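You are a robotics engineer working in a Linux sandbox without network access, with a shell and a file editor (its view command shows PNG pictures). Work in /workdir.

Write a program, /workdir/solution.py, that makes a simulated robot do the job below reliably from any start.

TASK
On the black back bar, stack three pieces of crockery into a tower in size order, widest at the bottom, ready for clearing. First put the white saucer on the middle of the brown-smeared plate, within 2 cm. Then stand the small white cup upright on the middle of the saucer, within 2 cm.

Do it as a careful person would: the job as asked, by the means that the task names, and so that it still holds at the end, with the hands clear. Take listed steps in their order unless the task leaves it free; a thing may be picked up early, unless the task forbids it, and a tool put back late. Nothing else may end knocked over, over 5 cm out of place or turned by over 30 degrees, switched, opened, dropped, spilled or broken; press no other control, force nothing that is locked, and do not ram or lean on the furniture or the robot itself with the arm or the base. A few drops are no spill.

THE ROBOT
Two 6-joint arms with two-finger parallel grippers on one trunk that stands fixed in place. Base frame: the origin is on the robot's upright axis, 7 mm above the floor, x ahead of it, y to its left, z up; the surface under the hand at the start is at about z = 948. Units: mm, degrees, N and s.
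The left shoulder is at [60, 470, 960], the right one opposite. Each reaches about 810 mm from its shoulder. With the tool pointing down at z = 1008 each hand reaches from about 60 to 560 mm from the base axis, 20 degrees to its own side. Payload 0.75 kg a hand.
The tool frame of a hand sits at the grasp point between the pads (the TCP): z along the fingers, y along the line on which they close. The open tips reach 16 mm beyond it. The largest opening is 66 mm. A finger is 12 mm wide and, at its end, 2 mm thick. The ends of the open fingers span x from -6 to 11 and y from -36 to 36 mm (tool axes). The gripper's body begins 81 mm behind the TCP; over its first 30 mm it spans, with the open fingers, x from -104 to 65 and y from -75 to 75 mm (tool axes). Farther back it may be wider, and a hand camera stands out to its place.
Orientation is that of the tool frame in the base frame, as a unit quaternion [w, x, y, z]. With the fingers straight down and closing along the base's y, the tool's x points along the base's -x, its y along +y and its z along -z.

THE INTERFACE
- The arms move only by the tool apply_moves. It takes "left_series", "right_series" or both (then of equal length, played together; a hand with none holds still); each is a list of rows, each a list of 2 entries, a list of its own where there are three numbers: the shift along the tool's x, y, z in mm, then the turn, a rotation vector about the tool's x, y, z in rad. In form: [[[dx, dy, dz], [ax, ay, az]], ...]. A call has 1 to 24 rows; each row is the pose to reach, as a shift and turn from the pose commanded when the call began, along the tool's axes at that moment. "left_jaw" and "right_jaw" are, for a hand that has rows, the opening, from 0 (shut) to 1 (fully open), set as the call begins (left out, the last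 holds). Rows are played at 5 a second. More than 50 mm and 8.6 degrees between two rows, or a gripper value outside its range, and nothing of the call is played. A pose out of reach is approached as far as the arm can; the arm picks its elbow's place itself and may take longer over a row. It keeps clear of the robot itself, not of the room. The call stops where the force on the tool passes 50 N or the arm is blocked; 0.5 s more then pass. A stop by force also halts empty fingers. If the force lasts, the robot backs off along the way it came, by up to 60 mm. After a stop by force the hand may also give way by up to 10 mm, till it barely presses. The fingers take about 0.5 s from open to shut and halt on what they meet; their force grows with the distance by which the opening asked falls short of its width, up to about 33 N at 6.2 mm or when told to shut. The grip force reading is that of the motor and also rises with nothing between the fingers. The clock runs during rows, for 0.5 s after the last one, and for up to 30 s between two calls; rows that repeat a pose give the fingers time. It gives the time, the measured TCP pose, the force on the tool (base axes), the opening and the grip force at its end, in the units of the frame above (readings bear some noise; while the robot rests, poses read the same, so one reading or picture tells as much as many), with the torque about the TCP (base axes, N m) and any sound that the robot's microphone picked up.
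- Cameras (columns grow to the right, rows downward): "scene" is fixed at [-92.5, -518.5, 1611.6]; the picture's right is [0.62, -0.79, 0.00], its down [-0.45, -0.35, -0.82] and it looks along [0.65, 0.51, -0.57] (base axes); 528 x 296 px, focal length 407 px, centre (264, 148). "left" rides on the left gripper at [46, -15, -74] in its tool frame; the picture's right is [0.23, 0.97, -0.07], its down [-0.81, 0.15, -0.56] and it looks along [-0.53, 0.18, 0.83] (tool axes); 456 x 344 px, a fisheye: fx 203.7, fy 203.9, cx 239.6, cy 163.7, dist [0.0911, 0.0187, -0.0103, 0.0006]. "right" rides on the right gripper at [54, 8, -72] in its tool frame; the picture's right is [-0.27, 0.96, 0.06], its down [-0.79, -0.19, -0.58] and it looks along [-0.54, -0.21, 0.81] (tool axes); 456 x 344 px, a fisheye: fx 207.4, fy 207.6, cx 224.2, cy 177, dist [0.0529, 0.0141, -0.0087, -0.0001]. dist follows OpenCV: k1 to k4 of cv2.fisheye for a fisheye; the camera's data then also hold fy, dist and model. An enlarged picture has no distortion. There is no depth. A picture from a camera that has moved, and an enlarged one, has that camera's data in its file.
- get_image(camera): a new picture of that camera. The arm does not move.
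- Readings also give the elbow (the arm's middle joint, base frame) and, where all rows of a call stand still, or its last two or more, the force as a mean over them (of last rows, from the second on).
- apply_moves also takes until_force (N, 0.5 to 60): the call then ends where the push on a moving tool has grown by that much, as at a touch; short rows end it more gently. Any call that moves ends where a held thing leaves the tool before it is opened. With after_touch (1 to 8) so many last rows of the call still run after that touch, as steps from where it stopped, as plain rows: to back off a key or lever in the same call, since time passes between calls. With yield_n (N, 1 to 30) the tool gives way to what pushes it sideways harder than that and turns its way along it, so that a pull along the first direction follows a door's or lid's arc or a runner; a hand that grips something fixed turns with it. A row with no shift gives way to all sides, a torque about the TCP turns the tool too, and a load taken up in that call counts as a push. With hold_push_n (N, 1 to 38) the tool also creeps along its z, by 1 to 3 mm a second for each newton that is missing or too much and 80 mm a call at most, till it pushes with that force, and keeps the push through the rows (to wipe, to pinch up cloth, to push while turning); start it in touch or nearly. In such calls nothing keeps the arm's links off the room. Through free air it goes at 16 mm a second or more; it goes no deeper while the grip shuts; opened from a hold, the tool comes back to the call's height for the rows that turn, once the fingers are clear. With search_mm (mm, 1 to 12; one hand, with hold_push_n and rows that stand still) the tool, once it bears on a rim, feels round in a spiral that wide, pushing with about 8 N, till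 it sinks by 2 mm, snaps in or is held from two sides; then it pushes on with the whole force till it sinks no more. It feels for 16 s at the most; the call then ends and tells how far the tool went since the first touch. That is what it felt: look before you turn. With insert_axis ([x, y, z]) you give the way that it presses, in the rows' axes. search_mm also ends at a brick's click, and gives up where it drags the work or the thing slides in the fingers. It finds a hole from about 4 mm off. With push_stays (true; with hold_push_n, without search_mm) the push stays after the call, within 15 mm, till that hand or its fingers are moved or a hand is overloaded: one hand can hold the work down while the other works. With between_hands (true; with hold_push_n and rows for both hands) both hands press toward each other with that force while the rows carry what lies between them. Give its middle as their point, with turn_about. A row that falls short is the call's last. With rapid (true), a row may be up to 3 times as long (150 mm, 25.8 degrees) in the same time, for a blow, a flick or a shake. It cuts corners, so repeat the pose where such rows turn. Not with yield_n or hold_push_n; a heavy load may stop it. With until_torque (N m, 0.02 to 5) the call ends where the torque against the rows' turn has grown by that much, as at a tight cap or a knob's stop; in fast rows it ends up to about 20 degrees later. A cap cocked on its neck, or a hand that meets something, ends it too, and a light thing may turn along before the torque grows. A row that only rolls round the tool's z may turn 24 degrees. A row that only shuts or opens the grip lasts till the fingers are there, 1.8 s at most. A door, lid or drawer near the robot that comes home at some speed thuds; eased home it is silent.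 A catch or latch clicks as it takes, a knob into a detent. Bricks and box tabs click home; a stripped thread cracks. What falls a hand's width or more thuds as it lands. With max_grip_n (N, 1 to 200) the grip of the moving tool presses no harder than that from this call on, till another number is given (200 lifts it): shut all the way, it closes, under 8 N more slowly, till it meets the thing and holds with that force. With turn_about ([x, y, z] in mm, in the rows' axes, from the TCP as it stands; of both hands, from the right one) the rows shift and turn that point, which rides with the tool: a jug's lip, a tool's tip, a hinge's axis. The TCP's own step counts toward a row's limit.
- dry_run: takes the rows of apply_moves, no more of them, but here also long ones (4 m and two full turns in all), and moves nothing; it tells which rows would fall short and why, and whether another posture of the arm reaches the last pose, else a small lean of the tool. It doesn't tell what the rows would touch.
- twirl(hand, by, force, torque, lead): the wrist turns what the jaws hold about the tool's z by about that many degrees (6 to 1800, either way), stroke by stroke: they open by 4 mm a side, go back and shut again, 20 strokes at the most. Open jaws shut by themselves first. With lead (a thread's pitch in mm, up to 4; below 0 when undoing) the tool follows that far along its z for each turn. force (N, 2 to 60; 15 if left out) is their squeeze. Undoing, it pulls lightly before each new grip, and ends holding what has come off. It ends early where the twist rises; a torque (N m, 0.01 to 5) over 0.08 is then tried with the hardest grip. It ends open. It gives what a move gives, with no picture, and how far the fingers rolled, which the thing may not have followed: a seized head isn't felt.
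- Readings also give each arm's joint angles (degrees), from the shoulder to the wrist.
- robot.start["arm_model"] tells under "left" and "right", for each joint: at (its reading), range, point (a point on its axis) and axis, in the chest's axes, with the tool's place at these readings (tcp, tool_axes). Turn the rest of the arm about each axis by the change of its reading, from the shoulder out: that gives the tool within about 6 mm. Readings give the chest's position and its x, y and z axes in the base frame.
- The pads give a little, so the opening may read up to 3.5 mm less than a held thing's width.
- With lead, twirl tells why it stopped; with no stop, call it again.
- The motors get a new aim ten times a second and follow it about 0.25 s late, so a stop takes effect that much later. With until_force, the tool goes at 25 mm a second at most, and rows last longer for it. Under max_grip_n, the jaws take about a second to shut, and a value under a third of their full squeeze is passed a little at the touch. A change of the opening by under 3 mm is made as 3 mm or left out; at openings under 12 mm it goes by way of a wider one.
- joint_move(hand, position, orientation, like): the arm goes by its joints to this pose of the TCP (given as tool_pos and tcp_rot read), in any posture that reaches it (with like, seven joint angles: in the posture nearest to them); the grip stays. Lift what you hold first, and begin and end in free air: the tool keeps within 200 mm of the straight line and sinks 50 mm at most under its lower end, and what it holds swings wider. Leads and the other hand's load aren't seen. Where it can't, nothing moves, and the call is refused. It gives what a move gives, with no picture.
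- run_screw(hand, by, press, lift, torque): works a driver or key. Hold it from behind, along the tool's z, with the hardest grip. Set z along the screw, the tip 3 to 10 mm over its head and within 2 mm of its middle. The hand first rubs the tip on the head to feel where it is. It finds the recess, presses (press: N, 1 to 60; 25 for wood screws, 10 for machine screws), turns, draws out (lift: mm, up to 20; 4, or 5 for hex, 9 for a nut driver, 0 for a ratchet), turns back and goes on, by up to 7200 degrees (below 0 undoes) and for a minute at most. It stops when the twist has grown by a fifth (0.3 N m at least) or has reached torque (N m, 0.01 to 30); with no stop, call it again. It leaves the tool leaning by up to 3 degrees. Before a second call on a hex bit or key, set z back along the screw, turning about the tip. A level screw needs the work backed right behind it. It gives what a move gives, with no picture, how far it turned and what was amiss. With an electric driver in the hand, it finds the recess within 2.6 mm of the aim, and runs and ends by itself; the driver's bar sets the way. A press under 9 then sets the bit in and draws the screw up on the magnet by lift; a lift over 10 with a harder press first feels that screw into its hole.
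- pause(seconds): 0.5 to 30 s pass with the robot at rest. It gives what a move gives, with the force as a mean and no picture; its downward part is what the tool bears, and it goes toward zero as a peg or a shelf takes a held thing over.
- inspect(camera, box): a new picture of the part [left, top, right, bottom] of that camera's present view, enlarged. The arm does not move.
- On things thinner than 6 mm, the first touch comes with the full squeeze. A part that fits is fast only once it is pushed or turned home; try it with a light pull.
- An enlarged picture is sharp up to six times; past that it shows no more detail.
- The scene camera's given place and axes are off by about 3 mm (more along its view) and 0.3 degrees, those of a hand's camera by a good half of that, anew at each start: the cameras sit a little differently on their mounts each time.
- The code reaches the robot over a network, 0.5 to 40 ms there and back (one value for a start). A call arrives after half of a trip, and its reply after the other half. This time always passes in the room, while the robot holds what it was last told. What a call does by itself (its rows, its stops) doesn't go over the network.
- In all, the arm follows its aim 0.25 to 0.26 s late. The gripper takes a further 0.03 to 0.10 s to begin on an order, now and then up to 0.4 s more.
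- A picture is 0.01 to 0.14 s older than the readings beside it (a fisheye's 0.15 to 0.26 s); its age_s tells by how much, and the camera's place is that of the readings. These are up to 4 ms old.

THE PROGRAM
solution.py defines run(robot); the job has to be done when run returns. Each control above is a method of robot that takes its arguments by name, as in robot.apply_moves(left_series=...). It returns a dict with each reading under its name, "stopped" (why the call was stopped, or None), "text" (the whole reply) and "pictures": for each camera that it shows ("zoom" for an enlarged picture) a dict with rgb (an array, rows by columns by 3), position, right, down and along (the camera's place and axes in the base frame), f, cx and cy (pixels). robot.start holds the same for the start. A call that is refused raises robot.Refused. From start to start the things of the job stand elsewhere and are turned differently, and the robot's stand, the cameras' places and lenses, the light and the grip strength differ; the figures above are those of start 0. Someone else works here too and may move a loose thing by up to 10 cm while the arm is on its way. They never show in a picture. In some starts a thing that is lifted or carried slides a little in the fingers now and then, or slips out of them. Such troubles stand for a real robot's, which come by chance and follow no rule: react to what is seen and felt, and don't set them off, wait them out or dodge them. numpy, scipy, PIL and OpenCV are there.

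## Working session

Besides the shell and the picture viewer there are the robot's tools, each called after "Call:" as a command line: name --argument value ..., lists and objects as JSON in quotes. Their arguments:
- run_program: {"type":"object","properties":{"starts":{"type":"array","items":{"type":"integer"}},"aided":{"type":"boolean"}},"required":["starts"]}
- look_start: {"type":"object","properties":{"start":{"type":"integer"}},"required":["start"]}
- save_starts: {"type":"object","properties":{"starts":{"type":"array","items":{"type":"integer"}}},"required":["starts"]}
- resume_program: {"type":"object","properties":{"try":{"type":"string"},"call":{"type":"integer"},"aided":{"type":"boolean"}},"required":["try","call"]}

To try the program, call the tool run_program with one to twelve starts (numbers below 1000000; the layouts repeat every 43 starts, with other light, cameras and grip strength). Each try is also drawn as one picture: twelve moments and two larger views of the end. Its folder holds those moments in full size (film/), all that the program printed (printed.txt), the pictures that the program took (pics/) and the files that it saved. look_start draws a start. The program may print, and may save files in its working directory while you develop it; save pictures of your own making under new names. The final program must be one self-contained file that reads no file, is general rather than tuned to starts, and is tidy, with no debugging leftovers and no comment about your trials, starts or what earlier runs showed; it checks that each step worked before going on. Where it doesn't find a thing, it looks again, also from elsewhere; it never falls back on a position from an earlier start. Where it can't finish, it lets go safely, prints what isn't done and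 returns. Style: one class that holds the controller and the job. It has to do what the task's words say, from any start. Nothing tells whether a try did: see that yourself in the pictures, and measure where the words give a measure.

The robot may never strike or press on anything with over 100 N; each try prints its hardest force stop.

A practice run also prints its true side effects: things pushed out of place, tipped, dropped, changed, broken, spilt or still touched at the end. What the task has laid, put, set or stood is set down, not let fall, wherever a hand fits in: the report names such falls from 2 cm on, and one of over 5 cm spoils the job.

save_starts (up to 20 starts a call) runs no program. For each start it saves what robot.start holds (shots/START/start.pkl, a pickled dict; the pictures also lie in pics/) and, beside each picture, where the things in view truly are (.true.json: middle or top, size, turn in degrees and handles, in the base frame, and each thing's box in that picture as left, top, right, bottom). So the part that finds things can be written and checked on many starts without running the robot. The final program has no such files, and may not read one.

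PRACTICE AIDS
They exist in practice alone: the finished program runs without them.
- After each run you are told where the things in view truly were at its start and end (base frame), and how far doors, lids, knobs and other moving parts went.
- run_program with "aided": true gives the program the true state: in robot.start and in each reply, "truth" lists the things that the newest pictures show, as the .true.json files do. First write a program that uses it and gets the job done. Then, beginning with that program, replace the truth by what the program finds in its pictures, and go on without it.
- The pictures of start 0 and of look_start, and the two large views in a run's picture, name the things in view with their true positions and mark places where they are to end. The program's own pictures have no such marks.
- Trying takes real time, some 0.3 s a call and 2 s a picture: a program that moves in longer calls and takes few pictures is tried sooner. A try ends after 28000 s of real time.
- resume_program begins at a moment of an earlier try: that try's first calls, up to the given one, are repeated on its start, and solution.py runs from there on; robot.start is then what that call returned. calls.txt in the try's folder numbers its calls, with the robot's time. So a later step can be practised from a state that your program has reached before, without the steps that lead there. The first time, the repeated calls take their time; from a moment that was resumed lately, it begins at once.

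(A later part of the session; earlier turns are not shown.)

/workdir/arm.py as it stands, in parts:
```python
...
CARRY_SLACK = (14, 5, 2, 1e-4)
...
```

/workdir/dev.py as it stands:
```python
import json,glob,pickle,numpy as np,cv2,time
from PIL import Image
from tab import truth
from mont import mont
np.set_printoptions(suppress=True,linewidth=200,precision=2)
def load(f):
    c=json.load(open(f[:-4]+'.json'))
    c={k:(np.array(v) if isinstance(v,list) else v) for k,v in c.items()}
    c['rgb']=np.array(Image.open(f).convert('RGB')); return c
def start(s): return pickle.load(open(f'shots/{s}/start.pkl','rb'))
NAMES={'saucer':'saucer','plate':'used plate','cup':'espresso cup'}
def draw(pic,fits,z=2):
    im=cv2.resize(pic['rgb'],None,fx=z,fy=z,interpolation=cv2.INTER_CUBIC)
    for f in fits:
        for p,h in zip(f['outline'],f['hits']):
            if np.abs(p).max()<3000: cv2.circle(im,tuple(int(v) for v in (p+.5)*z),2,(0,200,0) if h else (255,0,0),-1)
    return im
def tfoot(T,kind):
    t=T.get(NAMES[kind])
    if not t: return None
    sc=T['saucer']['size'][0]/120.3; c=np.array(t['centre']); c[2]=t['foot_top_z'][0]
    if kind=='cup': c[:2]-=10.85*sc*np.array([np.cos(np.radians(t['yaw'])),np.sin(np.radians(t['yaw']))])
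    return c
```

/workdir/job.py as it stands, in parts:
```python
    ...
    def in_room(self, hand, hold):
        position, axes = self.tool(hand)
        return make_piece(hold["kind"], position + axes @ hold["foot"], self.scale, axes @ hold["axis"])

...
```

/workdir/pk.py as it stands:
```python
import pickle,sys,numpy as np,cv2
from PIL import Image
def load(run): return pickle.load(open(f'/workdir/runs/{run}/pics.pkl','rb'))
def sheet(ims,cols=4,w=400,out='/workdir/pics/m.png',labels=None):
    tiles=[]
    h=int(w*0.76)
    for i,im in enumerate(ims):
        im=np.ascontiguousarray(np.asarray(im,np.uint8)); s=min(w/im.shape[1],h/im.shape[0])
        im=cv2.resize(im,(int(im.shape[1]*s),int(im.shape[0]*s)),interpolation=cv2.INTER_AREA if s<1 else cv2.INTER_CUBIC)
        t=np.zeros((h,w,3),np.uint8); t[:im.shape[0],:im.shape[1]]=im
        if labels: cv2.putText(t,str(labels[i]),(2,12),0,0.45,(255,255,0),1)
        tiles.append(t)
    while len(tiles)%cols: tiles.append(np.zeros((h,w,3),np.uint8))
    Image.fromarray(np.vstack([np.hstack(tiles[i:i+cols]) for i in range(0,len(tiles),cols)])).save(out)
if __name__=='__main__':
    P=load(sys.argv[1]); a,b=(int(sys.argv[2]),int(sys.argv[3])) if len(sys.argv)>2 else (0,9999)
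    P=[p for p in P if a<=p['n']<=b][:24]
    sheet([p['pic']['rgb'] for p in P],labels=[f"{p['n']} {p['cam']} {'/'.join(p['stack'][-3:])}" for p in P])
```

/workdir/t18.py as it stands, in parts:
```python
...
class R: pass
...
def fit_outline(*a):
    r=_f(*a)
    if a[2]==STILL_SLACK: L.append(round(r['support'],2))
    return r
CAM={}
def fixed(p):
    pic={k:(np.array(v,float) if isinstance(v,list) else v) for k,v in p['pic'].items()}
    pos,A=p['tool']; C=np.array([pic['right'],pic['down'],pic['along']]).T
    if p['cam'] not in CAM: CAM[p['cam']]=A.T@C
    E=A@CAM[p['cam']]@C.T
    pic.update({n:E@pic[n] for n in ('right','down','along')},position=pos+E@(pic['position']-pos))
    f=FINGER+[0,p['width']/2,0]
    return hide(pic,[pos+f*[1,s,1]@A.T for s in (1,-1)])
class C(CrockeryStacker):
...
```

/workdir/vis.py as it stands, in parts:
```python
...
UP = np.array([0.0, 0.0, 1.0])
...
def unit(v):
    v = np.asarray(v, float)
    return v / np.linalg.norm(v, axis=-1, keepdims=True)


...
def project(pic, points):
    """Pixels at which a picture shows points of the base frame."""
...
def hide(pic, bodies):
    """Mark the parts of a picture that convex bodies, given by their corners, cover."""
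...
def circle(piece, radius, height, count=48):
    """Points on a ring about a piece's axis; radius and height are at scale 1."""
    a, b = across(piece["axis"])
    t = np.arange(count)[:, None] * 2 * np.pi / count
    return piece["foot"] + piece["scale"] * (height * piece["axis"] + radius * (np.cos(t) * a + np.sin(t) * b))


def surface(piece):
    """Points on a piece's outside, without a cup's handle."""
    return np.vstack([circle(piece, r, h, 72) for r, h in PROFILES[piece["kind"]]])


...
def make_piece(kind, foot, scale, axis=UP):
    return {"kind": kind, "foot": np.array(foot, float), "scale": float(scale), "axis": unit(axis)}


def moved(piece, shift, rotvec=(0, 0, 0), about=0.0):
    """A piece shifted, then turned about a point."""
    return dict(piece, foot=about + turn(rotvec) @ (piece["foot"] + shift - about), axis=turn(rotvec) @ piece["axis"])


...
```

```bash
cd /workdir; python3 - <<'E'
import glob,re,numpy as np
n=0
for f in sorted(glob.glob('runs/01[3-9]_start*/log.txt')):
    L=[l for l in open(f).read().split('\n') if l and 'TRUE' not in l]
    for i,l in enumerate(L):
        if ' touch ' in l:
            seq=[]; j=i-1; z=None
            while ' mv ' in L[j]:
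                p=np.array(re.findall(r'\[(.*?)\]',L[j])[0].split(),float); e=np.array(re.findall(r'\[(.*?)\]',L[j])[1].split(),float)
                if z is not None and not 0.5<p[2]-z<3.1: break
                z=p[2]; seq.insert(0,float(e[2])); j-=1
            n+=1
            if max(seq[:-1]+[0])>3.5: print(f.split('/')[1],l,seq)
print(n)
E
```

```text
013_start43 93 touch -0.4 [-6.1, 3.7, 1.9, -0.1, 2.0, 4.0]
013_start43 187 touch -0.7 [4.9, -0.9, -0.3, -0.4, 1.6, 3.6]
013_start43 502 touch -1.3 [3.9, 3.7, 1.5, 2.8, 3.4, 3.7, 3.3, 3.2, 4.7, 6.7]
013_start43 517 touch 3.6 [3.6, 5.6, 3.9, 3.8, 4.6]
013_start43 523 touch 7.4 [1.8, 3.7, 5.7]
013_start43 618 touch -1.1 [3.9, 6.2, 2.5, 4.4, 1.2, 2.9]
013_start43 706 touch -1.5 [-1.1, 7.2, 6.9, 7.7, 8.0, 7.7, 7.1, 6.3, 6.6, 6.9, 8.5]
013_start44 216 touch -2.3 [-3.0, 2.7, 2.3, 2.7, 2.1, 2.1, 1.8, 1.8, 3.7, 5.7]
013_start44 363 touch 13.1 [4.8, 6.3, 2.0, 4.5, 5.4]
013_start52 59 touch 16.4 [1.8, 3.7, 5.8]
013_start56 77 touch 9.4 [2.1, 2.3, 2.8, 2.2, 4.2, 6.0]
013_start57 130 touch 4.0 [2.7, 2.3, 2.5, 2.6, 3.6, 5.5]
013_start57 522 touch 7.9 [2.2, 2.4, 3.9, 5.7]
014_start21 71 touch 8.8 [1.1, 1.2, 1.8, 2.1, 3.9, 5.6]
014_start28 72 touch 12.0 [5.0, 6.0, 3.8, 2.9, 1.9, 3.9]
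014_start29 100 touch 12.0 [2.3, 2.5, 2.8, 3.6, 5.4]
015_start19 61 touch 11.7 [1.8, 1.4, 2.2, 2.4, 4.1, 6.0]
015_start2 68 touch 8.8 [3.4, 2.5, 3.3, 4.0, 5.4]
015_start39 69 touch 14.9 [3.9, 3.2, 5.7, 6.6, 6.3, 8.0]
019_start55 71 touch 15.1 [3.8, 5.8, 7.2]
019_start61 68 touch 16.5 [4.0, 3.9, 4.1, 4.9, 6.4]
270
```

```bash
cd /workdir && cat vis.py arm.py job.py > solution.py && python3 -c "import solution" && grep -n -E "truth|open\(|pickle|_LAST" solution.py; wc -l solution.py; cp solution.py final_v1.py
```

```text
1238 solution.py
```

Call:
run_program --starts '[40,41,42,4300,4301,4302,4303,4304,4305,4306,4307,4308]'

```text
start 40: the program ran to its end; ended at 144 s after 123 calls; force stops 0; side effects: none; picture: runs/020_start40/film.png
truly, at the start (base frame, mm): saucer middle [490.0, 157.0, 854.0], turned 170.0 degrees; used plate top [342.0, -119.0, 855.0], turned -28.0 degrees; espresso cup middle [412.0, -322.0, 873.0], turned -1.0 degrees; used plate middle [342.0, -119.0, 855.0], turned 152.0 degrees; roll drawer middle [417.0, 70.0, 722.0], slid to 0.0 (shut 0.0, open 330.0)
truly, at the end (base frame, mm): saucer middle [349.0, -127.0, 861.0], turned 137.0 degrees; used plate top [343.0, -122.0, 855.0], turned -28.0 degrees; espresso cup middle [354.0, -124.0, 886.0], turned 25.0 degrees; used plate middle [343.0, -122.0, 855.0], turned 152.0 degrees; chicken pie middle [423.0, 708.0, 872.0], turned -2.0 degrees; pie plate middle [423.0, 708.0, 855.0], turned -2.0 degrees
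truly, parts that move: roll drawer slides from 0 (shut) to 330 (open) mm: 0 at the start, 0 to 0 on the way, 0 at the end

start 41: the program ran to its end; ended at 156 s after 139 calls; force stops 0; side effects: none; picture: runs/020_start41/film.png
truly, at the start (base frame, mm): saucer middle [580.0, 253.0, 871.0], turned 90.0 degrees; used plate top [425.0, -5.0, 872.0], turned 136.0 degrees; espresso cup middle [727.0, -216.0, 890.0], turned 22.0 degrees; chicken pie middle [352.0, 755.0, 889.0], turned -22.0 degrees; pie plate middle [352.0, 755.0, 872.0], turned -22.0 degrees; used plate middle [425.0, -5.0, 872.0], turned -44.0 degrees; sausage roll middle [576.0, 646.0, 885.0], turned -8.0 degrees; sausage roll middle [587.0, 730.0, 885.0], turned -8.0 degrees; savoury tray middle [576.0, 646.0, 871.0], turned -8.0 degrees; sausage roll middle [564.0, 562.0, 885.0], turned -8.0 degrees; microwave time dial middle [328.0, 1100.0, 1017.0], turned to -0.0 degrees (shut 0.0, open 330.0); microwave start button middle [339.0, 1080.0, 913.0], slid to -0.0 (shut 0.0, open 2.0); microwave stop button middle [334.0, 1122.0, 913.0], slid to -0.0 (shut 0.0, open 2.0)
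truly, at the end (base frame, mm): saucer middle [430.0, -7.0, 878.0], turned 55.0 degrees; used plate top [425.0, -7.0, 872.0], turned 136.0 degrees; espresso cup middle [434.0, 0.0, 904.0], turned 57.0 degrees; chicken pie middle [352.0, 755.0, 889.0], turned -22.0 degrees; pie plate middle [352.0, 755.0, 872.0], turned -22.0 degrees; sausage roll middle [564.0, 562.0, 885.0], turned -8.0 degrees; sausage roll middle [576.0, 646.0, 885.0], turned -8.0 degrees; savoury tray middle [576.0, 646.0, 871.0], turned -8.0 degrees
truly, parts that move: microwave time dial turns from 0 (shut) to 330 (open) degrees: -0 at the start, -0 to -0 on the way, -0 at the end; microwave start button slides from 0 (shut) to 2 (open) mm: -0 at the start, -0 to -0 on the way, -0 at the end; microwave stop button slides from 0 (shut) to 2 (open) mm: -0 at the start, -0 to -0 on the way, -0 at the end; roll drawer slides from 0 (shut) to 340 (open) mm: 0 at the start, 0 to 0 on the way, 0 at the end

start 42: the program ran to its end; ended at 151 s after 130 calls; force stops 0; side effects: none; picture: runs/020_start42/film.png
truly, at the start (base frame, mm): saucer middle [571.0, 127.0, 836.0], turned 41.0 degrees; used plate top [610.0, -117.0, 837.0], turned 7.0 degrees; espresso cup middle [587.0, -256.0, 855.0], turned -9.0 degrees; chicken pie middle [406.0, 585.0, 854.0], turned -3.0 degrees; pie plate middle [406.0, 585.0, 837.0], turned -3.0 degrees; used plate middle [610.0, -117.0, 837.0], turned -173.0 degrees; roll drawer middle [385.0, -42.0, 705.0], slid to 0.0 (shut 0.0, open 329.0); card drawer middle [429.0, 891.0, 705.0], slid to 0.0 (shut 0.0, open 329.0); sausage roll middle [713.0, 564.0, 850.0], turned 1.0 degrees
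truly, at the end (base frame, mm): saucer middle [602.0, -117.0, 843.0], turned 15.0 degrees; used plate top [610.0, -117.0, 837.0], turned 7.0 degrees; espresso cup middle [607.0, -113.0, 868.0], turned 3.0 degrees
truly, parts that move: roll drawer slides from 0 (shut) to 329 (open) mm: 0 at the start, 0 to 0 on the way, 0 at the end; card drawer slides from 0 (shut) to 329 (open) mm: 0 at the start, 0 to 0 on the way, 0 at the end

start 4300: the program ran to its end; ended at 153 s after 141 calls; force stops 0; side effects: none; picture: runs/020_start4300/film.png
truly, at the start (base frame, mm): saucer middle [447.0, 145.0, 955.0], turned -34.0 degrees; used plate top [470.0, -234.0, 956.0], turned -35.0 degrees; espresso cup middle [696.0, -368.0, 976.0], turned 10.0 degrees; chicken pie middle [420.0, 675.0, 975.0], turned 5.0 degrees; used plate middle [470.0, -234.0, 956.0], turned 145.0 degrees; pie plate middle [420.0, 675.0, 956.0], turned 5.0 degrees; roll drawer middle [434.0, -49.0, 805.0], slid to 67.3 (shut 0.0, open 374.0)
truly, at the end (base frame, mm): saucer middle [479.0, -225.0, 962.0], turned -68.0 degrees; used plate top [470.0, -234.0, 956.0], turned -35.0 degrees; espresso cup middle [488.0, -222.0, 990.0], turned 33.0 degrees; chicken pie middle [420.0, 675.0, 975.0], turned 5.0 degrees; pie plate middle [420.0, 675.0, 956.0], turned 5.0 degrees; used plate middle [470.0, -234.0, 956.0], turned 145.0 degrees
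truly, parts that move: roll drawer slides from 0 (shut) to 374 (open) mm: 67.3 at the start, 67.3 to 67.3 on the way, 67.3 at the end

start 4301: the program ran to its end; ended at 217 s after 180 calls; force stops 0; side effects: none; picture: runs/020_start4301/film.png
truly, at the start (base frame, mm): saucer middle [388.0, 208.0, 934.0], turned 130.0 degrees; used plate top [521.0, -93.0, 935.0], turned 47.0 degrees; espresso cup middle [532.0, -253.0, 955.0], turned -10.0 degrees; used plate middle [521.0, -93.0, 935.0], turned -133.0 degrees; roll drawer middle [498.0, 100.0, 787.0], slid to 0.0 (shut 0.0, open 366.0)
truly, at the end (base frame, mm): saucer middle [524.0, -106.0, 941.0], turned 117.0 degrees; used plate top [521.0, -93.0, 935.0], turned 47.0 degrees; espresso cup middle [532.0, -108.0, 969.0], turned -6.0 degrees
truly, parts that move: roll drawer slides from 0 (shut) to 366 (open) mm: 0 at the start, 0 to 0 on the way, 0 at the end
Looking again: the right hand was stopped.
Looking again: the right hand was stopped.

start 4302: the program ran to its end; ended at 158 s after 129 calls; force stops 0; side effects: none; picture: runs/020_start4302/film.png
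truly, at the start (base frame, mm): saucer middle [559.0, 239.0, 869.0], turned 153.0 degrees; used plate top [550.0, -22.0, 870.0], turned 26.0 degrees; espresso cup middle [626.0, -205.0, 888.0], turned 4.0 degrees; chicken pie middle [369.0, 761.0, 887.0], turned 0.0 degrees; pie plate middle [369.0, 761.0, 870.0], turned 0.0 degrees; used plate middle [550.0, -22.0, 870.0], turned -154.0 degrees; sausage roll middle [672.0, 715.0, 883.0], turned -3.0 degrees; microwave time dial middle [391.0, 1107.0, 1013.0], turned to -0.0 degrees (shut 0.0, open 330.0); savoury tray middle [672.0, 715.0, 869.0], turned -3.0 degrees; sausage roll middle [667.0, 626.0, 883.0], turned -3.0 degrees; roll drawer middle [380.0, 110.0, 734.0], slid to 0.0 (shut 0.0, open 337.0); microwave start button middle [400.0, 1086.0, 911.0], slid to -0.0 (shut 0.0, open 2.0); sausage roll middle [676.0, 803.0, 883.0], turned -3.0 degrees; microwave stop button middle [400.0, 1128.0, 911.0], slid to -0.0 (shut 0.0, open 2.0)
truly, at the end (base frame, mm): saucer middle [542.0, -15.0, 876.0], turned 135.0 degrees; used plate top [550.0, -22.0, 870.0], turned 26.0 degrees; espresso cup middle [548.0, -9.0, 901.0], turned 22.0 degrees
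truly, parts that move: microwave time dial turns from 0 (shut) to 330 (open) degrees: -0 at the start, -0 to -0 on the way, -0 at the end; roll drawer slides from 0 (shut) to 337 (open) mm: 0 at the start, 0 to 0 on the way, 0 at the end; microwave start button slides from 0 (shut) to 2 (open) mm: -0 at the start, -0 to -0 on the way, -0 at the end; microwave stop button slides from 0 (shut) to 2 (open) mm: -0 at the start, -0 to -0 on the way, -0 at the end
Looking again: the cup has been moved.

start 4303: the program ran to its end; ended at 240 s after 198 calls; force stops 0; side effects: none; picture: runs/020_start4303/film.png
truly, at the start (base frame, mm): saucer middle [493.0, 354.0, 851.0], turned 147.0 degrees; used plate top [408.0, 95.0, 851.0], turned 80.0 degrees; espresso cup middle [406.0, -175.0, 869.0], turned -12.0 degrees; used plate middle [408.0, 95.0, 852.0], turned -100.0 degrees; sponge middle [728.0, 288.0, 860.0]; roll drawer middle [427.0, 56.0, 718.0], slid to 0.0 (shut 0.0, open 332.0)
truly, at the end (base frame, mm): saucer middle [417.0, 92.0, 857.0], turned 124.0 degrees; used plate top [407.0, 97.0, 851.0], turned 80.0 degrees; espresso cup middle [429.0, 93.0, 882.0], turned 21.0 degrees
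truly, parts that move: roll drawer slides from 0 (shut) to 332 (open) mm: 0 at the start, 0 to 0 on the way, 0 at the end
Looking again: the saucer sagged in the fingers and was put down for a new grip.
Looking again: the cup is not where it was.

start 4304: the program ran to its end; ended at 151 s after 123 calls; force stops 0; side effects: none; picture: runs/020_start4304/film.png
truly, at the start (base frame, mm): saucer middle [531.0, 366.0, 867.0], turned 59.0 degrees; used plate top [655.0, 149.0, 868.0], turned 81.0 degrees; espresso cup middle [503.0, -49.0, 886.0], turned 8.0 degrees; roll drawer middle [449.0, 278.0, 731.0], slid to 0.0 (shut 0.0, open 340.0); used plate middle [655.0, 149.0, 868.0], turned -99.0 degrees
truly, at the end (base frame, mm): saucer middle [658.0, 148.0, 873.0], turned 47.0 degrees; used plate top [652.0, 150.0, 868.0], turned 81.0 degrees; espresso cup middle [667.0, 155.0, 899.0], turned 28.0 degrees
truly, parts that move: roll drawer slides from 0 (shut) to 340 (open) mm: 0 at the start, 0 to 0 on the way, 0 at the end

start 4305: the program ran to its end; ended at 174 s after 146 calls; force stops 0; side effects: none; picture: runs/020_start4305/film.png
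truly, at the start (base frame, mm): saucer middle [638.0, 564.0, 963.0], turned 77.0 degrees; used plate top [602.0, 289.0, 964.0], turned 72.0 degrees; espresso cup middle [706.0, 123.0, 984.0], turned -13.0 degrees; used plate middle [602.0, 289.0, 964.0], turned -108.0 degrees; roll drawer middle [455.0, 575.0, 812.0], slid to 63.3 (shut 0.0, open 376.0)
truly, at the end (base frame, mm): saucer middle [602.0, 289.0, 970.0], turned 35.0 degrees; used plate top [601.0, 289.0, 964.0], turned 72.0 degrees; espresso cup middle [611.0, 291.0, 999.0], turned -2.0 degrees; used plate middle [601.0, 289.0, 964.0], turned -108.0 degrees; roll drawer middle [455.0, 575.0, 812.0], slid to 63.3 (shut 0.0, open 376.0)
truly, parts that move: roll drawer slides from 0 (shut) to 376 (open) mm: 63.3 at the start, 63.3 to 63.3 on the way, 63.3 at the end
Looking again: the saucer is not where it was.

start 4306: the program ran to its end; ended at 176 s after 153 calls; force stops 0; side effects: none; picture: runs/020_start4306/film.png
truly, at the start (base frame, mm): saucer middle [475.0, 264.0, 848.0], turned 137.0 degrees; used plate top [520.0, 19.0, 849.0], turned 22.0 degrees; espresso cup middle [370.0, -168.0, 867.0], turned -10.0 degrees; used plate middle [520.0, 19.0, 849.0], turned -158.0 degrees; roll drawer middle [445.0, 120.0, 717.0], slid to 39.2 (shut 0.0, open 327.0); sponge middle [664.0, 281.0, 858.0]
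truly, at the end (base frame, mm): saucer middle [526.0, 19.0, 855.0], turned 115.0 degrees; used plate top [520.0, 19.0, 849.0], turned 22.0 degrees; espresso cup middle [534.0, 19.0, 879.0], turned 2.0 degrees; chicken pie middle [484.0, 739.0, 866.0], turned 33.0 degrees; pie plate middle [484.0, 739.0, 849.0], turned 33.0 degrees
truly, parts that move: roll drawer slides from 0 (shut) to 327 (open) mm: 39.2 at the start, 39.2 to 39.2 on the way, 39.2 at the end
Looking again: the right hand was stopped.

start 4307: the program ran to its end; ended at 153 s after 136 calls; force stops 0; side effects: none; picture: runs/020_start4307/film.png
truly, at the start (base frame, mm): saucer middle [421.0, 137.0, 926.0], turned 24.0 degrees; used plate top [523.0, -139.0, 927.0], turned 55.0 degrees; espresso cup middle [712.0, -130.0, 947.0], turned 6.0 degrees; used plate middle [523.0, -139.0, 927.0], turned -125.0 degrees; roll drawer middle [437.0, 237.0, 781.0], slid to 61.1 (shut 0.0, open 362.0)
truly, at the end (base frame, mm): saucer middle [526.0, -133.0, 933.0], turned -9.0 degrees; used plate top [524.0, -138.0, 927.0], turned 54.0 degrees; espresso cup middle [537.0, -133.0, 961.0], turned 13.0 degrees; roll drawer middle [437.0, 237.0, 781.0], slid to 61.1 (shut 0.0, open 362.0)
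truly, parts that move: roll drawer slides from 0 (shut) to 362 (open) mm: 61.1 at the start, 61.1 to 61.1 on the way, 61.1 at the end

start 4308: the program ran to its end; ended at 149 s after 127 calls; force stops 0; side effects: none; picture: runs/020_start4308/film.png
truly, at the start (base frame, mm): saucer middle [469.0, 191.0, 836.0], turned 105.0 degrees; used plate top [607.0, -60.0, 836.0], turned 68.0 degrees; espresso cup middle [507.0, -215.0, 854.0], turned -15.0 degrees; roll drawer middle [375.0, 46.0, 705.0], slid to 47.4 (shut 0.0, open 325.0); used plate middle [607.0, -60.0, 836.0], turned -112.0 degrees
truly, at the end (base frame, mm): saucer middle [608.0, -60.0, 842.0], turned 95.0 degrees; used plate top [609.0, -62.0, 836.0], turned 68.0 degrees; espresso cup middle [613.0, -60.0, 867.0], turned -9.0 degrees
truly, parts that move: roll drawer slides from 0 (shut) to 325 (open) mm: 47.4 at the start, 47.4 to 47.4 on the way, 47.4 at the end
```

```bash
cd /workdir && ls runs/020_start4301; grep -n -i -E "stop|block|left the|slip" runs/020_start4301/calls.txt runs/020_start4306/calls.txt | cut -c1-400; sed -n 70,135p runs/020_start4301/calls.txt | cut -c1-170
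```

```text
calls.txt
film
film.png
pics
printed.txt
solution.py
70 91.9 s apply_moves
71 91.9 s get_image
72 93.4 s apply_moves
73 93.5 s get_image
74 95.0 s apply_moves
75 95.0 s get_image
76 96.6 s apply_moves
77 96.6 s get_image
78 98.2 s apply_moves
79 98.2 s get_image
80 99.7 s apply_moves
81 99.7 s get_image
82 101.3 s apply_moves
83 101.3 s get_image
84 102.8 s apply_moves
85 102.9 s get_image
86 102.9 s get_image
87 104.5 s apply_moves
88 105.6 s apply_moves
89 105.6 s get_image
90 107.2 s apply_moves
91 107.2 s get_image
92 108.3 s apply_moves
93 109.2 s apply_moves
94 110.2 s apply_moves
95 111.1 s apply_moves
96 112.0 s apply_moves
97 113.9 s apply_moves
98 116.8 s apply_moves
99 117.8 s apply_moves
100 118.9 s apply_moves
101 119.8 s apply_moves
102 120.7 s apply_moves
103 121.6 s apply_moves
104 122.5 s apply_moves
105 123.8 s apply_moves
106 125.6 s apply_moves
107 127.5 s apply_moves
108 129.4 s apply_moves
109 133.9 s apply_moves
110 136.1 s apply_moves
111 136.1 s get_image
112 136.3 s inspect
113 136.9 s inspect
114 140.1 s apply_moves
115 140.1 s get_image
116 142.1 s apply_moves
117 142.1 s get_image
118 143.8 s apply_moves
119 143.8 s get_image
120 146.3 s apply_moves
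121 148.7 s apply_moves
122 150.2 s apply_moves
123 152.1 s apply_moves
124 155.3 s apply_moves
125 157.2 s apply_moves
126 158.7 s apply_moves
127 161.9 s apply_moves
128 162.6 s joint_move
129 162.6 s get_image
130 162.9 s inspect
131 163.4 s inspect
132 166.6 s apply_moves
133 166.6 s get_image
134 168.6 s apply_moves
135 168.6 s get_image
```

View /workdir/runs/020_start4301/film.png

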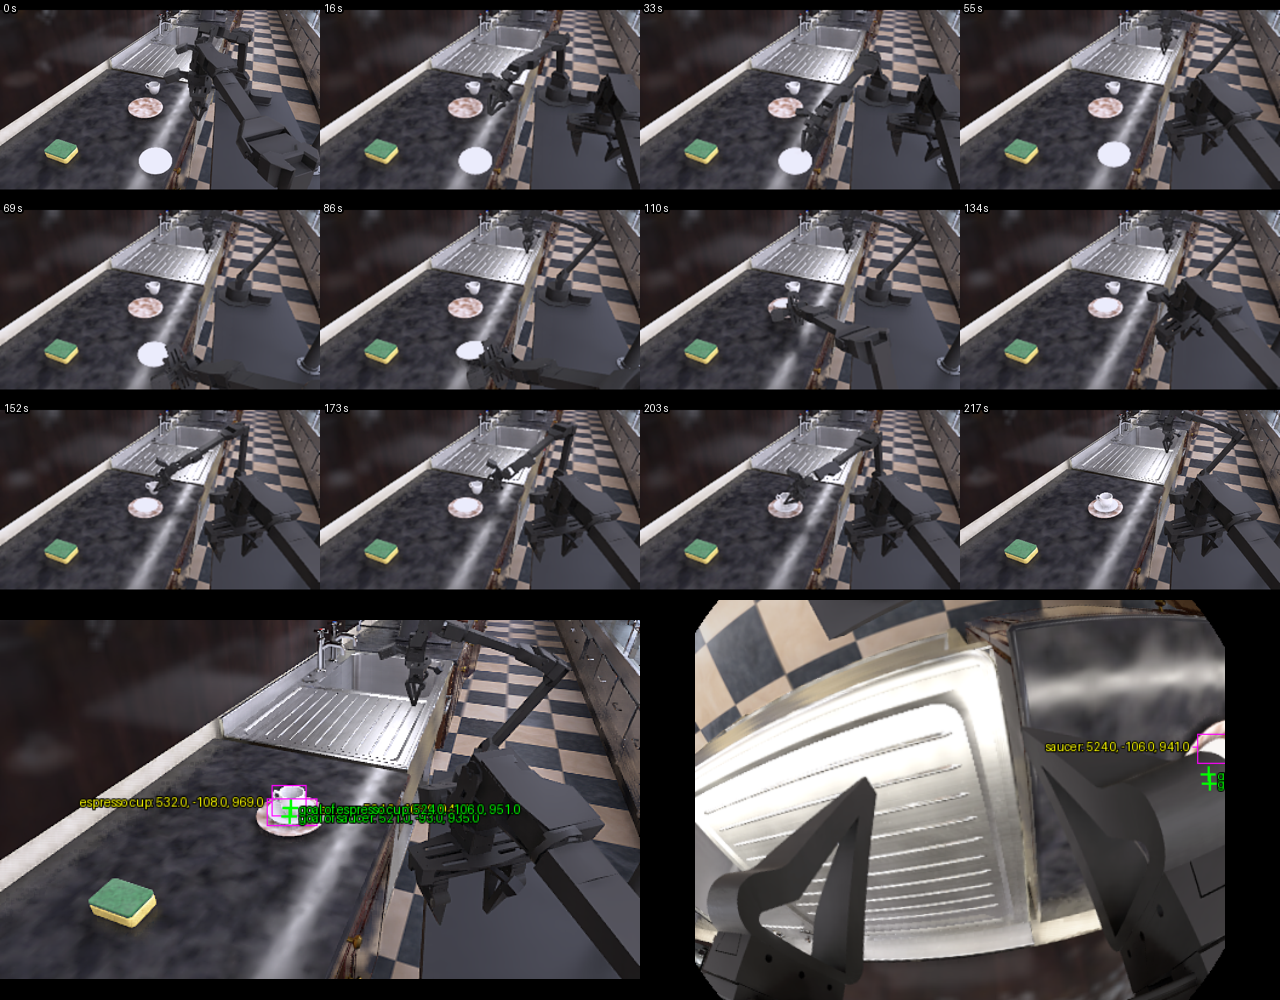

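```bash
cd /workdir && cat vis.py arm.py job.py dbg.py > solution.py; sed -n 18,42p runs/020_start4301/calls.txt | tr '\n' ';'; echo; grep -n -B12 joint_move runs/020_start4306/calls.txt | tail -14 | tr '\n' ';'
```

```text
18 23.7 s get_image;19 24.9 s apply_moves;20 25.8 s apply_moves;21 26.7 s apply_moves;22 27.6 s apply_moves;23 28.5 s apply_moves;24 29.4 s apply_moves;25 30.7 s apply_moves;26 32.0 s apply_moves;27 33.4 s apply_moves;28 34.7 s apply_moves;29 36.4 s apply_moves;30 38.9 s apply_moves;31 41.0 s apply_moves;32 41.0 s get_image;33 43.2 s apply_moves;34 45.7 s apply_moves;35 47.6 s apply_moves;36 50.3 s apply_moves;37 54.8 s apply_moves;38 55.9 s apply_moves;39 56.7 s joint_move;40 56.7 s get_image;41 57.0 s inspect;42 57.6 s inspect;
--;90-90 101.4 s apply_moves;91-91 103.3 s apply_moves;92-92 103.3 s get_image;93-93 106.9 s apply_moves;94-94 106.9 s get_image;95-95 108.3 s apply_moves;96-96 108.3 s get_image;97-97 110.4 s apply_moves;98-98 112.3 s apply_moves;99-99 115.0 s apply_moves;100-100 119.6 s apply_moves;101-101 120.7 s apply_moves;102:102 121.4 s joint_move;
```

Call:
run_program --starts '[4301,4306]' --aided true

```text
start 4301: the program ran to its end; ended at 148 s after 129 calls; force stops 0; side effects: none; picture: runs/021_start4301/film.png
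truly, at the start (base frame, mm): saucer middle [388.0, 208.0, 934.0], turned 130.0 degrees; used plate top [521.0, -93.0, 935.0], turned 47.0 degrees; espresso cup middle [532.0, -253.0, 955.0], turned -10.0 degrees; used plate middle [521.0, -93.0, 935.0], turned -133.0 degrees; roll drawer middle [498.0, 100.0, 787.0], slid to 0.0 (shut 0.0, open 366.0)
truly, at the end (base frame, mm): saucer middle [529.0, -87.0, 941.0], turned 108.0 degrees; used plate top [521.0, -93.0, 935.0], turned 47.0 degrees; espresso cup middle [537.0, -84.0, 969.0], turned 7.0 degrees
truly, parts that move: roll drawer slides from 0 (shut) to 366 (open) mm: 0 at the start, 0 to 0 on the way, 0 at the end
Looking again: the cup has been moved.

start 4306: the program ran to its end; ended at 154 s after 140 calls; force stops 0; side effects: none; picture: runs/021_start4306/film.png
truly, at the start (base frame, mm): saucer middle [475.0, 264.0, 848.0], turned 137.0 degrees; used plate top [520.0, 19.0, 849.0], turned 22.0 degrees; espresso cup middle [370.0, -168.0, 867.0], turned -10.0 degrees; used plate middle [520.0, 19.0, 849.0], turned -158.0 degrees; roll drawer middle [445.0, 120.0, 717.0], slid to 39.2 (shut 0.0, open 327.0); sponge middle [664.0, 281.0, 858.0]
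truly, at the end (base frame, mm): saucer middle [527.0, 16.0, 855.0], turned 120.0 degrees; used plate top [521.0, 17.0, 849.0], turned 22.0 degrees; espresso cup middle [536.0, 17.0, 879.0], turned 2.0 degrees; chicken pie middle [484.0, 739.0, 866.0], turned 33.0 degrees; pie plate middle [484.0, 739.0, 849.0], turned 33.0 degrees
truly, parts that move: roll drawer slides from 0 (shut) to 327 (open) mm: 39.2 at the start, 39.2 to 39.2 on the way, 39.2 at the end
Looking again: the cup has been moved.
```

```bash
cd /workdir && cat > solution.py <<'E'
def run(robot):
    print(robot.start.get("stopped"), robot.start["text"][:300])
    print([(t["name"], t.get("centre"), t.get("tilt")) for t in robot.get_image(camera="scene").get("truth", [])][:4])
E
```

```text
(no output)
```

Call:
resume_program --try "020_start4301" --call 33 --aided true

```text
start 4301: the program ran to its end; ended at 43 s after 1 calls; force stops 0; side effects: none; picture: runs/022_start4301/film.png
truly, at the start (base frame, mm): saucer middle [388.0, 208.0, 934.0], turned 130.0 degrees; used plate top [521.0, -93.0, 935.0], turned 47.0 degrees; espresso cup middle [532.0, -253.0, 955.0], turned -10.0 degrees; used plate middle [521.0, -93.0, 935.0], turned -133.0 degrees; roll drawer middle [498.0, 100.0, 787.0], slid to 0.0 (shut 0.0, open 366.0)
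truly, at the end (base frame, mm): saucer middle [401.0, 180.0, 934.0], turned 130.0 degrees; used plate top [521.0, -93.0, 935.0], turned 47.0 degrees; espresso cup middle [532.0, -253.0, 955.0], turned -10.0 degrees; roll drawer middle [498.0, 100.0, 787.0], slid to 0.0 (shut 0.0, open 366.0); used plate middle [521.0, -93.0, 935.0], turned -133.0 degrees; sponge middle [739.0, 260.0, 944.0]
truly, parts that move: roll drawer slides from 0 (shut) to 366 (open) mm: 0 at the start, 0 to 0 on the way, 0 at the end
stopped in row 6 (right hand): the held thing left the tool; the commanded pose is now the measured one time: 43.2
left_tool_pos: [61.3, 260.4, 1127.4]
left_tcp_rot: [-0.002, 0.706, 0.708, 0.002]
left_wrist_force: [0.9, 3.0, -3.7]
left_mean force: [1.25, -9.69, 8.05]
left_wrist_torque: [-0.33, 0.09, -0.04]
left_grip_width: 65.9
left_finger_force: 0.0
left_joint angles: [89.7, -26.4, 0.0, 102.5, 0.0, 1
[('saucer', [401.0, 180.0, 934.0], 0), ('used plate', None, None), ('espresso cup', [532.0, -253.0, 955.0], 0), ('roll drawer', [498.0, 100.0, 787.0], None)]
```

Call:
resume_program --try "020_start4306" --call 97 --aided true

```text
start 4306: the program ran to its end; ended at 110 s after 1 calls; force stops 0; side effects: the hand isn't clear of cup; picture: runs/023_start4306/film.png
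truly, at the start (base frame, mm): saucer middle [475.0, 264.0, 848.0], turned 137.0 degrees; used plate top [520.0, 19.0, 849.0], turned 22.0 degrees; espresso cup middle [370.0, -168.0, 867.0], turned -10.0 degrees; used plate middle [520.0, 19.0, 849.0], turned -158.0 degrees; roll drawer middle [445.0, 120.0, 717.0], slid to 39.2 (shut 0.0, open 327.0); sponge middle [664.0, 281.0, 858.0]
truly, at the end (base frame, mm): saucer middle [526.0, 19.0, 855.0], turned 115.0 degrees; used plate top [520.0, 19.0, 849.0], turned 22.0 degrees; espresso cup middle [394.0, -117.0, 867.0], turned 3.0 degrees; used plate middle [520.0, 19.0, 849.0], turned -158.0 degrees; roll drawer middle [445.0, 120.0, 717.0], slid to 39.2 (shut 0.0, open 327.0); chicken pie middle [484.0, 739.0, 866.0], turned 33.0 degrees; pie plate middle [484.0, 739.0, 849.0], turned 33.0 degrees
truly, parts that move: roll drawer slides from 0 (shut) to 327 (open) mm: 39.2 at the start, 39.2 to 39.2 on the way, 39.2 at the end
stopped in row 5 (right hand): the held thing left the tool; the commanded pose is now the measured one time: 110.4
left_tool_pos: [274.3, 470.2, 1132.5]
left_tcp_rot: [0.004, -0.002, 1.0, 0.002]
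left_wrist_force: [-3.2, -0.6, -3.3]
left_mean force: [1.28, -1.8, -9.49]
left_wrist_torque: [0.07, -0.26, 0.01]
left_grip_width: 66.0
left_finger_force: 0.0
left_joint angles: [0.1, -25.8, 0.0, 101.1, -0.2, 
[('saucer', [526.0, 19.0, 855.0], 0), ('used plate', None, None), ('espresso cup', [394.0, -117.0, 867.0], 0), ('used plate', [520.0, 19.0, 849.0], 0)]
```

```bash
cd /workdir && cat > solution.py <<'E'
def run(robot):
    s=robot.start
    print(s.get("stopped"), s["right_grip_width"], s["right_tool_pos"])
    print([(t["name"], t.get("centre"), t.get("tilt")) for t in robot.get_image(camera="right").get("truth", [])][:4])
    print(robot.pause(seconds=1)["right_grip_width"])
E
```

```text
(no output)
```

Call:
resume_program --try "020_start4306" --call 97 --aided true

```text
start 4306: the program ran to its end; ended at 112 s after 2 calls; force stops 0; side effects: the hand isn't clear of cup; picture: runs/024_start4306/film.png
truly, at the start (base frame, mm): saucer middle [475.0, 264.0, 848.0], turned 137.0 degrees; used plate top [520.0, 19.0, 849.0], turned 22.0 degrees; espresso cup middle [370.0, -168.0, 867.0], turned -10.0 degrees; used plate middle [520.0, 19.0, 849.0], turned -158.0 degrees; roll drawer middle [445.0, 120.0, 717.0], slid to 39.2 (shut 0.0, open 327.0); sponge middle [664.0, 281.0, 858.0]
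truly, at the end (base frame, mm): saucer middle [526.0, 19.0, 855.0], turned 115.0 degrees; used plate top [520.0, 19.0, 849.0], turned 22.0 degrees; espresso cup middle [394.0, -117.0, 867.0], turned 3.0 degrees; used plate middle [520.0, 19.0, 849.0], turned -158.0 degrees; roll drawer middle [445.0, 120.0, 717.0], slid to 39.2 (shut 0.0, open 327.0); chicken pie middle [484.0, 739.0, 866.0], turned 33.0 degrees; pie plate middle [484.0, 739.0, 849.0], turned 33.0 degrees
truly, parts that move: roll drawer slides from 0 (shut) to 327 (open) mm: 39.2 at the start, 39.2 to 39.2 on the way, 39.2 at the end
stopped in row 5 (right hand): the held thing left the tool; the commanded pose is now the measured one 16.7 [393.2, -106.7, 906.1]
[('saucer', [526.0, 19.0, 855.0], 0), ('used plate', None, None), ('espresso cup', [394.0, -117.0, 867.0], 0), ('used plate', [520.0, 19.0, 849.0], 0)]
0.0
```

Call:
resume_program --try "020_start4301" --call 124 --aided true

```text
start 4301: the program ran to its end; ended at 157 s after 2 calls; force stops 0; side effects: cup is still touched; picture: runs/025_start4301/film.png
truly, at the start (base frame, mm): saucer middle [388.0, 208.0, 934.0], turned 130.0 degrees; used plate top [521.0, -93.0, 935.0], turned 47.0 degrees; espresso cup middle [532.0, -253.0, 955.0], turned -10.0 degrees; used plate middle [521.0, -93.0, 935.0], turned -133.0 degrees; roll drawer middle [498.0, 100.0, 787.0], slid to 0.0 (shut 0.0, open 366.0)
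truly, at the end (base frame, mm): saucer middle [475.0, 85.0, 934.0], turned 114.0 degrees; used plate top [521.0, -93.0, 935.0], turned 47.0 degrees; espresso cup middle [531.0, -252.0, 993.0], turned -10.0 degrees; used plate middle [521.0, -93.0, 935.0], turned -133.0 degrees; roll drawer middle [498.0, 100.0, 787.0], slid to 0.0 (shut 0.0, open 366.0)
truly, parts that move: roll drawer slides from 0 (shut) to 366 (open) mm: 0 at the start, 0 to 0 on the way, 0 at the end
None 59.2 [520.4, -248.9, 1004.0]
[('saucer', [475.0, 85.0, 934.0], 0), ('used plate', None, None), ('espresso cup', [531.0, -252.0, 993.0], 2), ('used plate', [521.0, -93.0, 935.0], 0)]
59.2
```

```bash
cd /workdir && cp final_v1.py solution.py; cat t18.py t26.py
```

```text
import pk,sys,numpy as np,time,glob,os
np.set_printoptions(suppress=True,precision=2,linewidth=200)
exec(open('vis.py').read()+open('arm.py').read()+open('job.py').read())
from dev import start
class R: pass
L=[]
_f=fit_outline;_b=best_fit
def best_fit(*a):
    r=_b(*a); L.append(round(r['support'],2)); return r
def fit_outline(*a):
    r=_f(*a)
    if a[2]==STILL_SLACK: L.append(round(r['support'],2))
    return r
CAM={}
def fixed(p):
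    pic={k:(np.array(v,float) if isinstance(v,list) else v) for k,v in p['pic'].items()}
    pos,A=p['tool']; C=np.array([pic['right'],pic['down'],pic['along']]).T
    if p['cam'] not in CAM: CAM[p['cam']]=A.T@C
    E=A@CAM[p['cam']]@C.T
    pic.update({n:E@pic[n] for n in ('right','down','along')},position=pos+E@(pic['position']-pos))
    f=FINGER+[0,p['width']/2,0]
    return hide(pic,[pos+f*[1,s,1]@A.T for s in (1,-1)])
class C(CrockeryStacker):
    def tool(s,h): return s.p['tool']
    def holds(s): return True
    def picture(s,h): return fixed(s.p)
if __name__=='__main__':
  for run in sorted(sum([glob.glob('runs/'+a+'*') for a in sys.argv[1:]],[])):
    r=R(); r.start=start(0); c=C(r); CAM.clear(); new=True
    for p in pk.load(os.path.basename(run)):
        if 'tool' in p and not p['zoom']: fixed(p)
        if 'close_in' in p['stack']: new=True
        if 'check_hold' in p['stack']:
            if new: c.load=dict(hand=p['cam'],hold=p['hold']); new=False
            c.p=p; c.scale=p['scale']; L.clear(); s=c.check_hold(); h=c.load['hold']
            T=p['T']['saucer' if h['kind']=='saucer' else 'espresso cup']; tilt=np.degrees(np.arccos(c.in_room(0,h)['axis'][2]))
            if len(L)>1 or abs(tilt-T['tilt'])>5: print(run[5:],p['n'],h['kind'],[float(x) for x in L],h['foot'].round(),round(tilt),T['tilt'],'SLID' if s else '')
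from t9 import *
import glob,re
num=lambda s:np.array([float(x) for x in re.findall(r'-?[\d.]+',s)])
ims=[];lab=[]
for d in sorted(sum([glob.glob(f'runs/{r}_start*') for r in sys.argv[1:]],[])):
    L=open(d+'/log.txt').read().split('\n'); P=pk.load(d[5:]); byn={p['n']:p for p in P}
    st=None; cnt=0; off=None
    for l in L:
        if 'track close saucer' in l:
            n=int(l.split()[0]); off=num(l.split('saucer')[1])[:2]-byn[n]['T']['saucer']['centre'][:2]; st=1
        if ' hold ' in l and off is not None:
            n=int(l.split()[0]); p=byn[n]; h=num(l.split('hold')[1]); pos,R=p['tool']; ah=unit(R[:2,2]); sd=unit(R[:2,0])
            if abs(h[4])<.8: continue
            est=(pos+R@(h[:3]+6*h[3:6]))[:2]; true=np.array(p['T']['saucer']['centre'][:2]); pl=np.array(p['T']['used plate']['centre'][:2])
            if st==1:
                e=est-(true+off); st=2; first=(h[2],e@ah,e@sd); pf=p; hf=h
        if st==2 and 'jaws 22' in l and np.linalg.norm(true-pl)<40: st=3; hov=true-pl; last=h[2]; AH,SD=ah,sd
        if st==3 and 'SURVEY' in l:
            T=byn[int(l.split()[0])]['T']; f=np.array(T['saucer']['centre'][:2])-T['used plate']['centre'][:2]; st=None
            print(d[5:].replace('start',''),pf['cam'][0],'sc %.3f true %.3f'%(pf['scale'],T['saucer']['size'][0]/120),'hold %.1f err %.1f %.1f'%first,'last %.1f'%last,'| hover %.1f %.1f'%(hov@AH,hov@SD),'| final %.1f %.1f'%(f@AH,f@SD))
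            if abs(first[1])>4:
                pic=prep(pf); g=room(pf,make_piece('saucer',hf[:3],1,hf[3:6])); ims.append(draw(pic,[fit_outline(pic,g,STILL_SLACK,1,True)],room(pf,pf['hold']))); lab.append(d[5:])
pk.sheet(ims[:8],4,380,labels=lab)
```

```bash
cd /workdir && cat > t31.py <<'E'
from t18 import *
from dev import tfoot
rng=np.random.default_rng(0); A=[]
for run in sorted(sum([glob.glob('runs/'+a+'*') for a in sys.argv[1:]],[])):
    r=R(); r.start=start(0); c=C(r); CAM.clear(); z=None
    for p in pk.load(os.path.basename(run)):
        if 'tool' in p and not p['zoom']: fixed(p)
        if 'look_closely' in p['stack']: z=p['guess']['foot'][2]
        if 'check_hold' in p['stack'] and p['hold']['kind']=='cup':
            c.p=p; c.scale=p['scale']; T=p['T']; off=(tfoot(T,'plate')-tfoot(T,'cup'))*[1,1,0]
            if np.linalg.norm(off)>175 or T['espresso cup']['tilt']>4: continue
            h=c.in_room(0,p['hold']); pos,X=p['tool']; ah=unit(X[:,2]*[1,1,0]); sd=np.cross(UP,ah)
            g=make_piece('plate',np.r_[(h['foot']+off)[:2]+rng.normal(0,7,2),z],c.scale)
            pic=hide(fixed(p),[surface(h)]); s=fit_outline(pic,g,CARRY_SLACK,20)
            hinges=np.array([X[:,2],unit(np.cross(UP,X[:,2]))]); er=np.linalg.solve(np.cross(hinges,s['axis']).T[:2],-s['axis'][:2])@hinges
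            e=moved(s,0,er,pos)['foot']-moved(h,0,er,pos)['foot']-off
            A.append([np.linalg.norm(off),off@ah,off@sd,s['support'],e@ah,e@sd,tfoot(T,'cup')[2]-tfoot(T,'plate')[2]])
A=np.array(A); np.save('t31.npy',A)
A=A[(A[:,6]>38)|(A[:,0]>100)]
for a,b in ((0,15),(15,50),(50,78),(78,100),(100,120),(120,145),(145,175)):
    B=A[(A[:,0]>=a)&(A[:,0]<b)]; e=np.hypot(B[:,4],B[:,5])
    print(a,b,len(B),'fwd',B[:,1].mean().round(),'sup',np.percentile(B[:,3],[0,10,50]),'bias',B[:,4:6].mean(0),'err',np.percentile(e,[50,90,100]))
E
python3 t31.py 013 014 019 021
```

```text
0 15 33 fwd 0.0 sup [0.38 0.48 0.63] bias [1.86 0.36] err [ 1.94  3.31 19.68]
15 50 53 fwd 32.0 sup [0.28 0.56 0.78] bias [ 1.78 -0.18] err [ 1.82  3.96 30.11]
50 78 77 fwd 49.0 sup [0.   0.5  0.88] bias [ 1.2  -0.05] err [ 1.55  3.97 29.04]
78 100 30 fwd 25.0 sup [0.   0.43 0.8 ] bias [ 0.39 -0.62] err [ 2.34  4.73 16.88]
100 120 22 fwd 35.0 sup [0.25 0.48 0.85] bias [2.7  0.88] err [ 2.15  8.64 30.33]
120 145 23 fwd 7.0 sup [0.   0.18 0.85] bias [ 2.86 -0.24] err [3.24 6.71 9.98]
145 175 30 fwd -1.0 sup [0.   0.   0.66] bias [2.1  1.13] err [ 3.43  8.36 10.77]
```

```bash
cd /workdir && python3 - <<'E'
import numpy as np
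np.set_printoptions(suppress=True,precision=2,linewidth=200)
A=np.load('t31.npy'); A=A[A[:,6]>38]
for a,b in ((25,48),(58,85)):
    B=A[(A[:,1]>a)&(A[:,1]<b)&(abs(A[:,2])<15)]; e=np.hypot(B[:,4],B[:,5])
    print(len(B),np.percentile(B[:,3],[0,10,50]),np.percentile(e,[50,90,100])); print(B[(e>5)|(B[:,3]<.55)])
B=A[A[:,0]<120]; e=np.hypot(B[:,4],B[:,5]); print(B[e>7])
E
```

```text
34 [0.28 0.61 0.81] [ 1.91  3.9  30.11]
[[39.69 39.67  1.1   0.28 30.11  0.49 41.  ]
 [46.51 45.85  7.81  0.66  5.44 -5.27 41.  ]
 [37.19 37.19 -0.11  0.56 16.29  6.62 45.  ]]
35 [0.61 0.76 1.  ] [1.55 2.6  6.36]
[[76.04 74.98 12.66  0.61  3.41  5.37 48.  ]]
[[ 39.69  39.67   1.1    0.28  30.11   0.49  41.  ]
 [ 76.04  73.98  17.55   0.31  28.5   -5.59  46.  ]
 [ 59.64  12.56  58.3    0.33  14.42  -3.33  42.  ]
 [116.8  110.89  36.68   0.84   4.51   9.23  43.  ]
 [101.95  62.29  80.7    0.55  24.34  18.09  44.  ]
 [  3.51   2.94   1.91   0.66  17.17   9.62  44.  ]
 [ 95.31 -34.15  88.98   0.    10.99  -5.74  43.  ]
 [ 70.57  -3.57  70.48   0.     8.33  16.03  43.  ]
 [ 60.06  24.51  54.83   0.1   -7.31  -1.94  44.  ]
 [ 46.51  45.85   7.81   0.66   5.44  -5.27  41.  ]
 [117.48  21.35 115.53   0.81   8.95   0.04  44.  ]
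 [ 86.42  42.24  75.4    0.48 -15.18  -7.38  44.  ]
 [ 37.19  37.19  -0.11   0.56  16.29   6.62  45.  ]
 [ 75.92 -47.98  58.83   0.15   0.23 -18.52  45.  ]
 [ 67.08  35.38  57.     0.43  -8.19   1.8   43.  ]]
```

```bash
cd /workdir && sed -e 's/^A=np.array(A).*/pk.sheet(ims[:9],3,456,labels=lab); sys.exit()/' -e 's/^rng=/ims=[];lab=[];rng=/' t31.py | python3 -c "
import sys
s=sys.stdin.read()
s=s.replace('pk.sheet(ims','''            if A[-1][0]<50 and (np.hypot(*A[-1][4:6])>5 or s['support']<.5):
                im=np.ascontiguousarray(pic['rgb']).copy()
                for q,col in ((g,(0,120,255)),(s,(255,0,0))):
                    for u,v in project(pic,circle(q,84.8,14.4,90)): cv2.circle(im,(int(u),int(v)),1,col,-1)
                ims.append(im); lab.append(f'{run[5:]} {np.round(A[-1][:6],1)}')
pk.sheet(ims''')
open('t32.py','w').write(s)"; python3 t32.py 013 014 019 021
```

```text
(no output)
```

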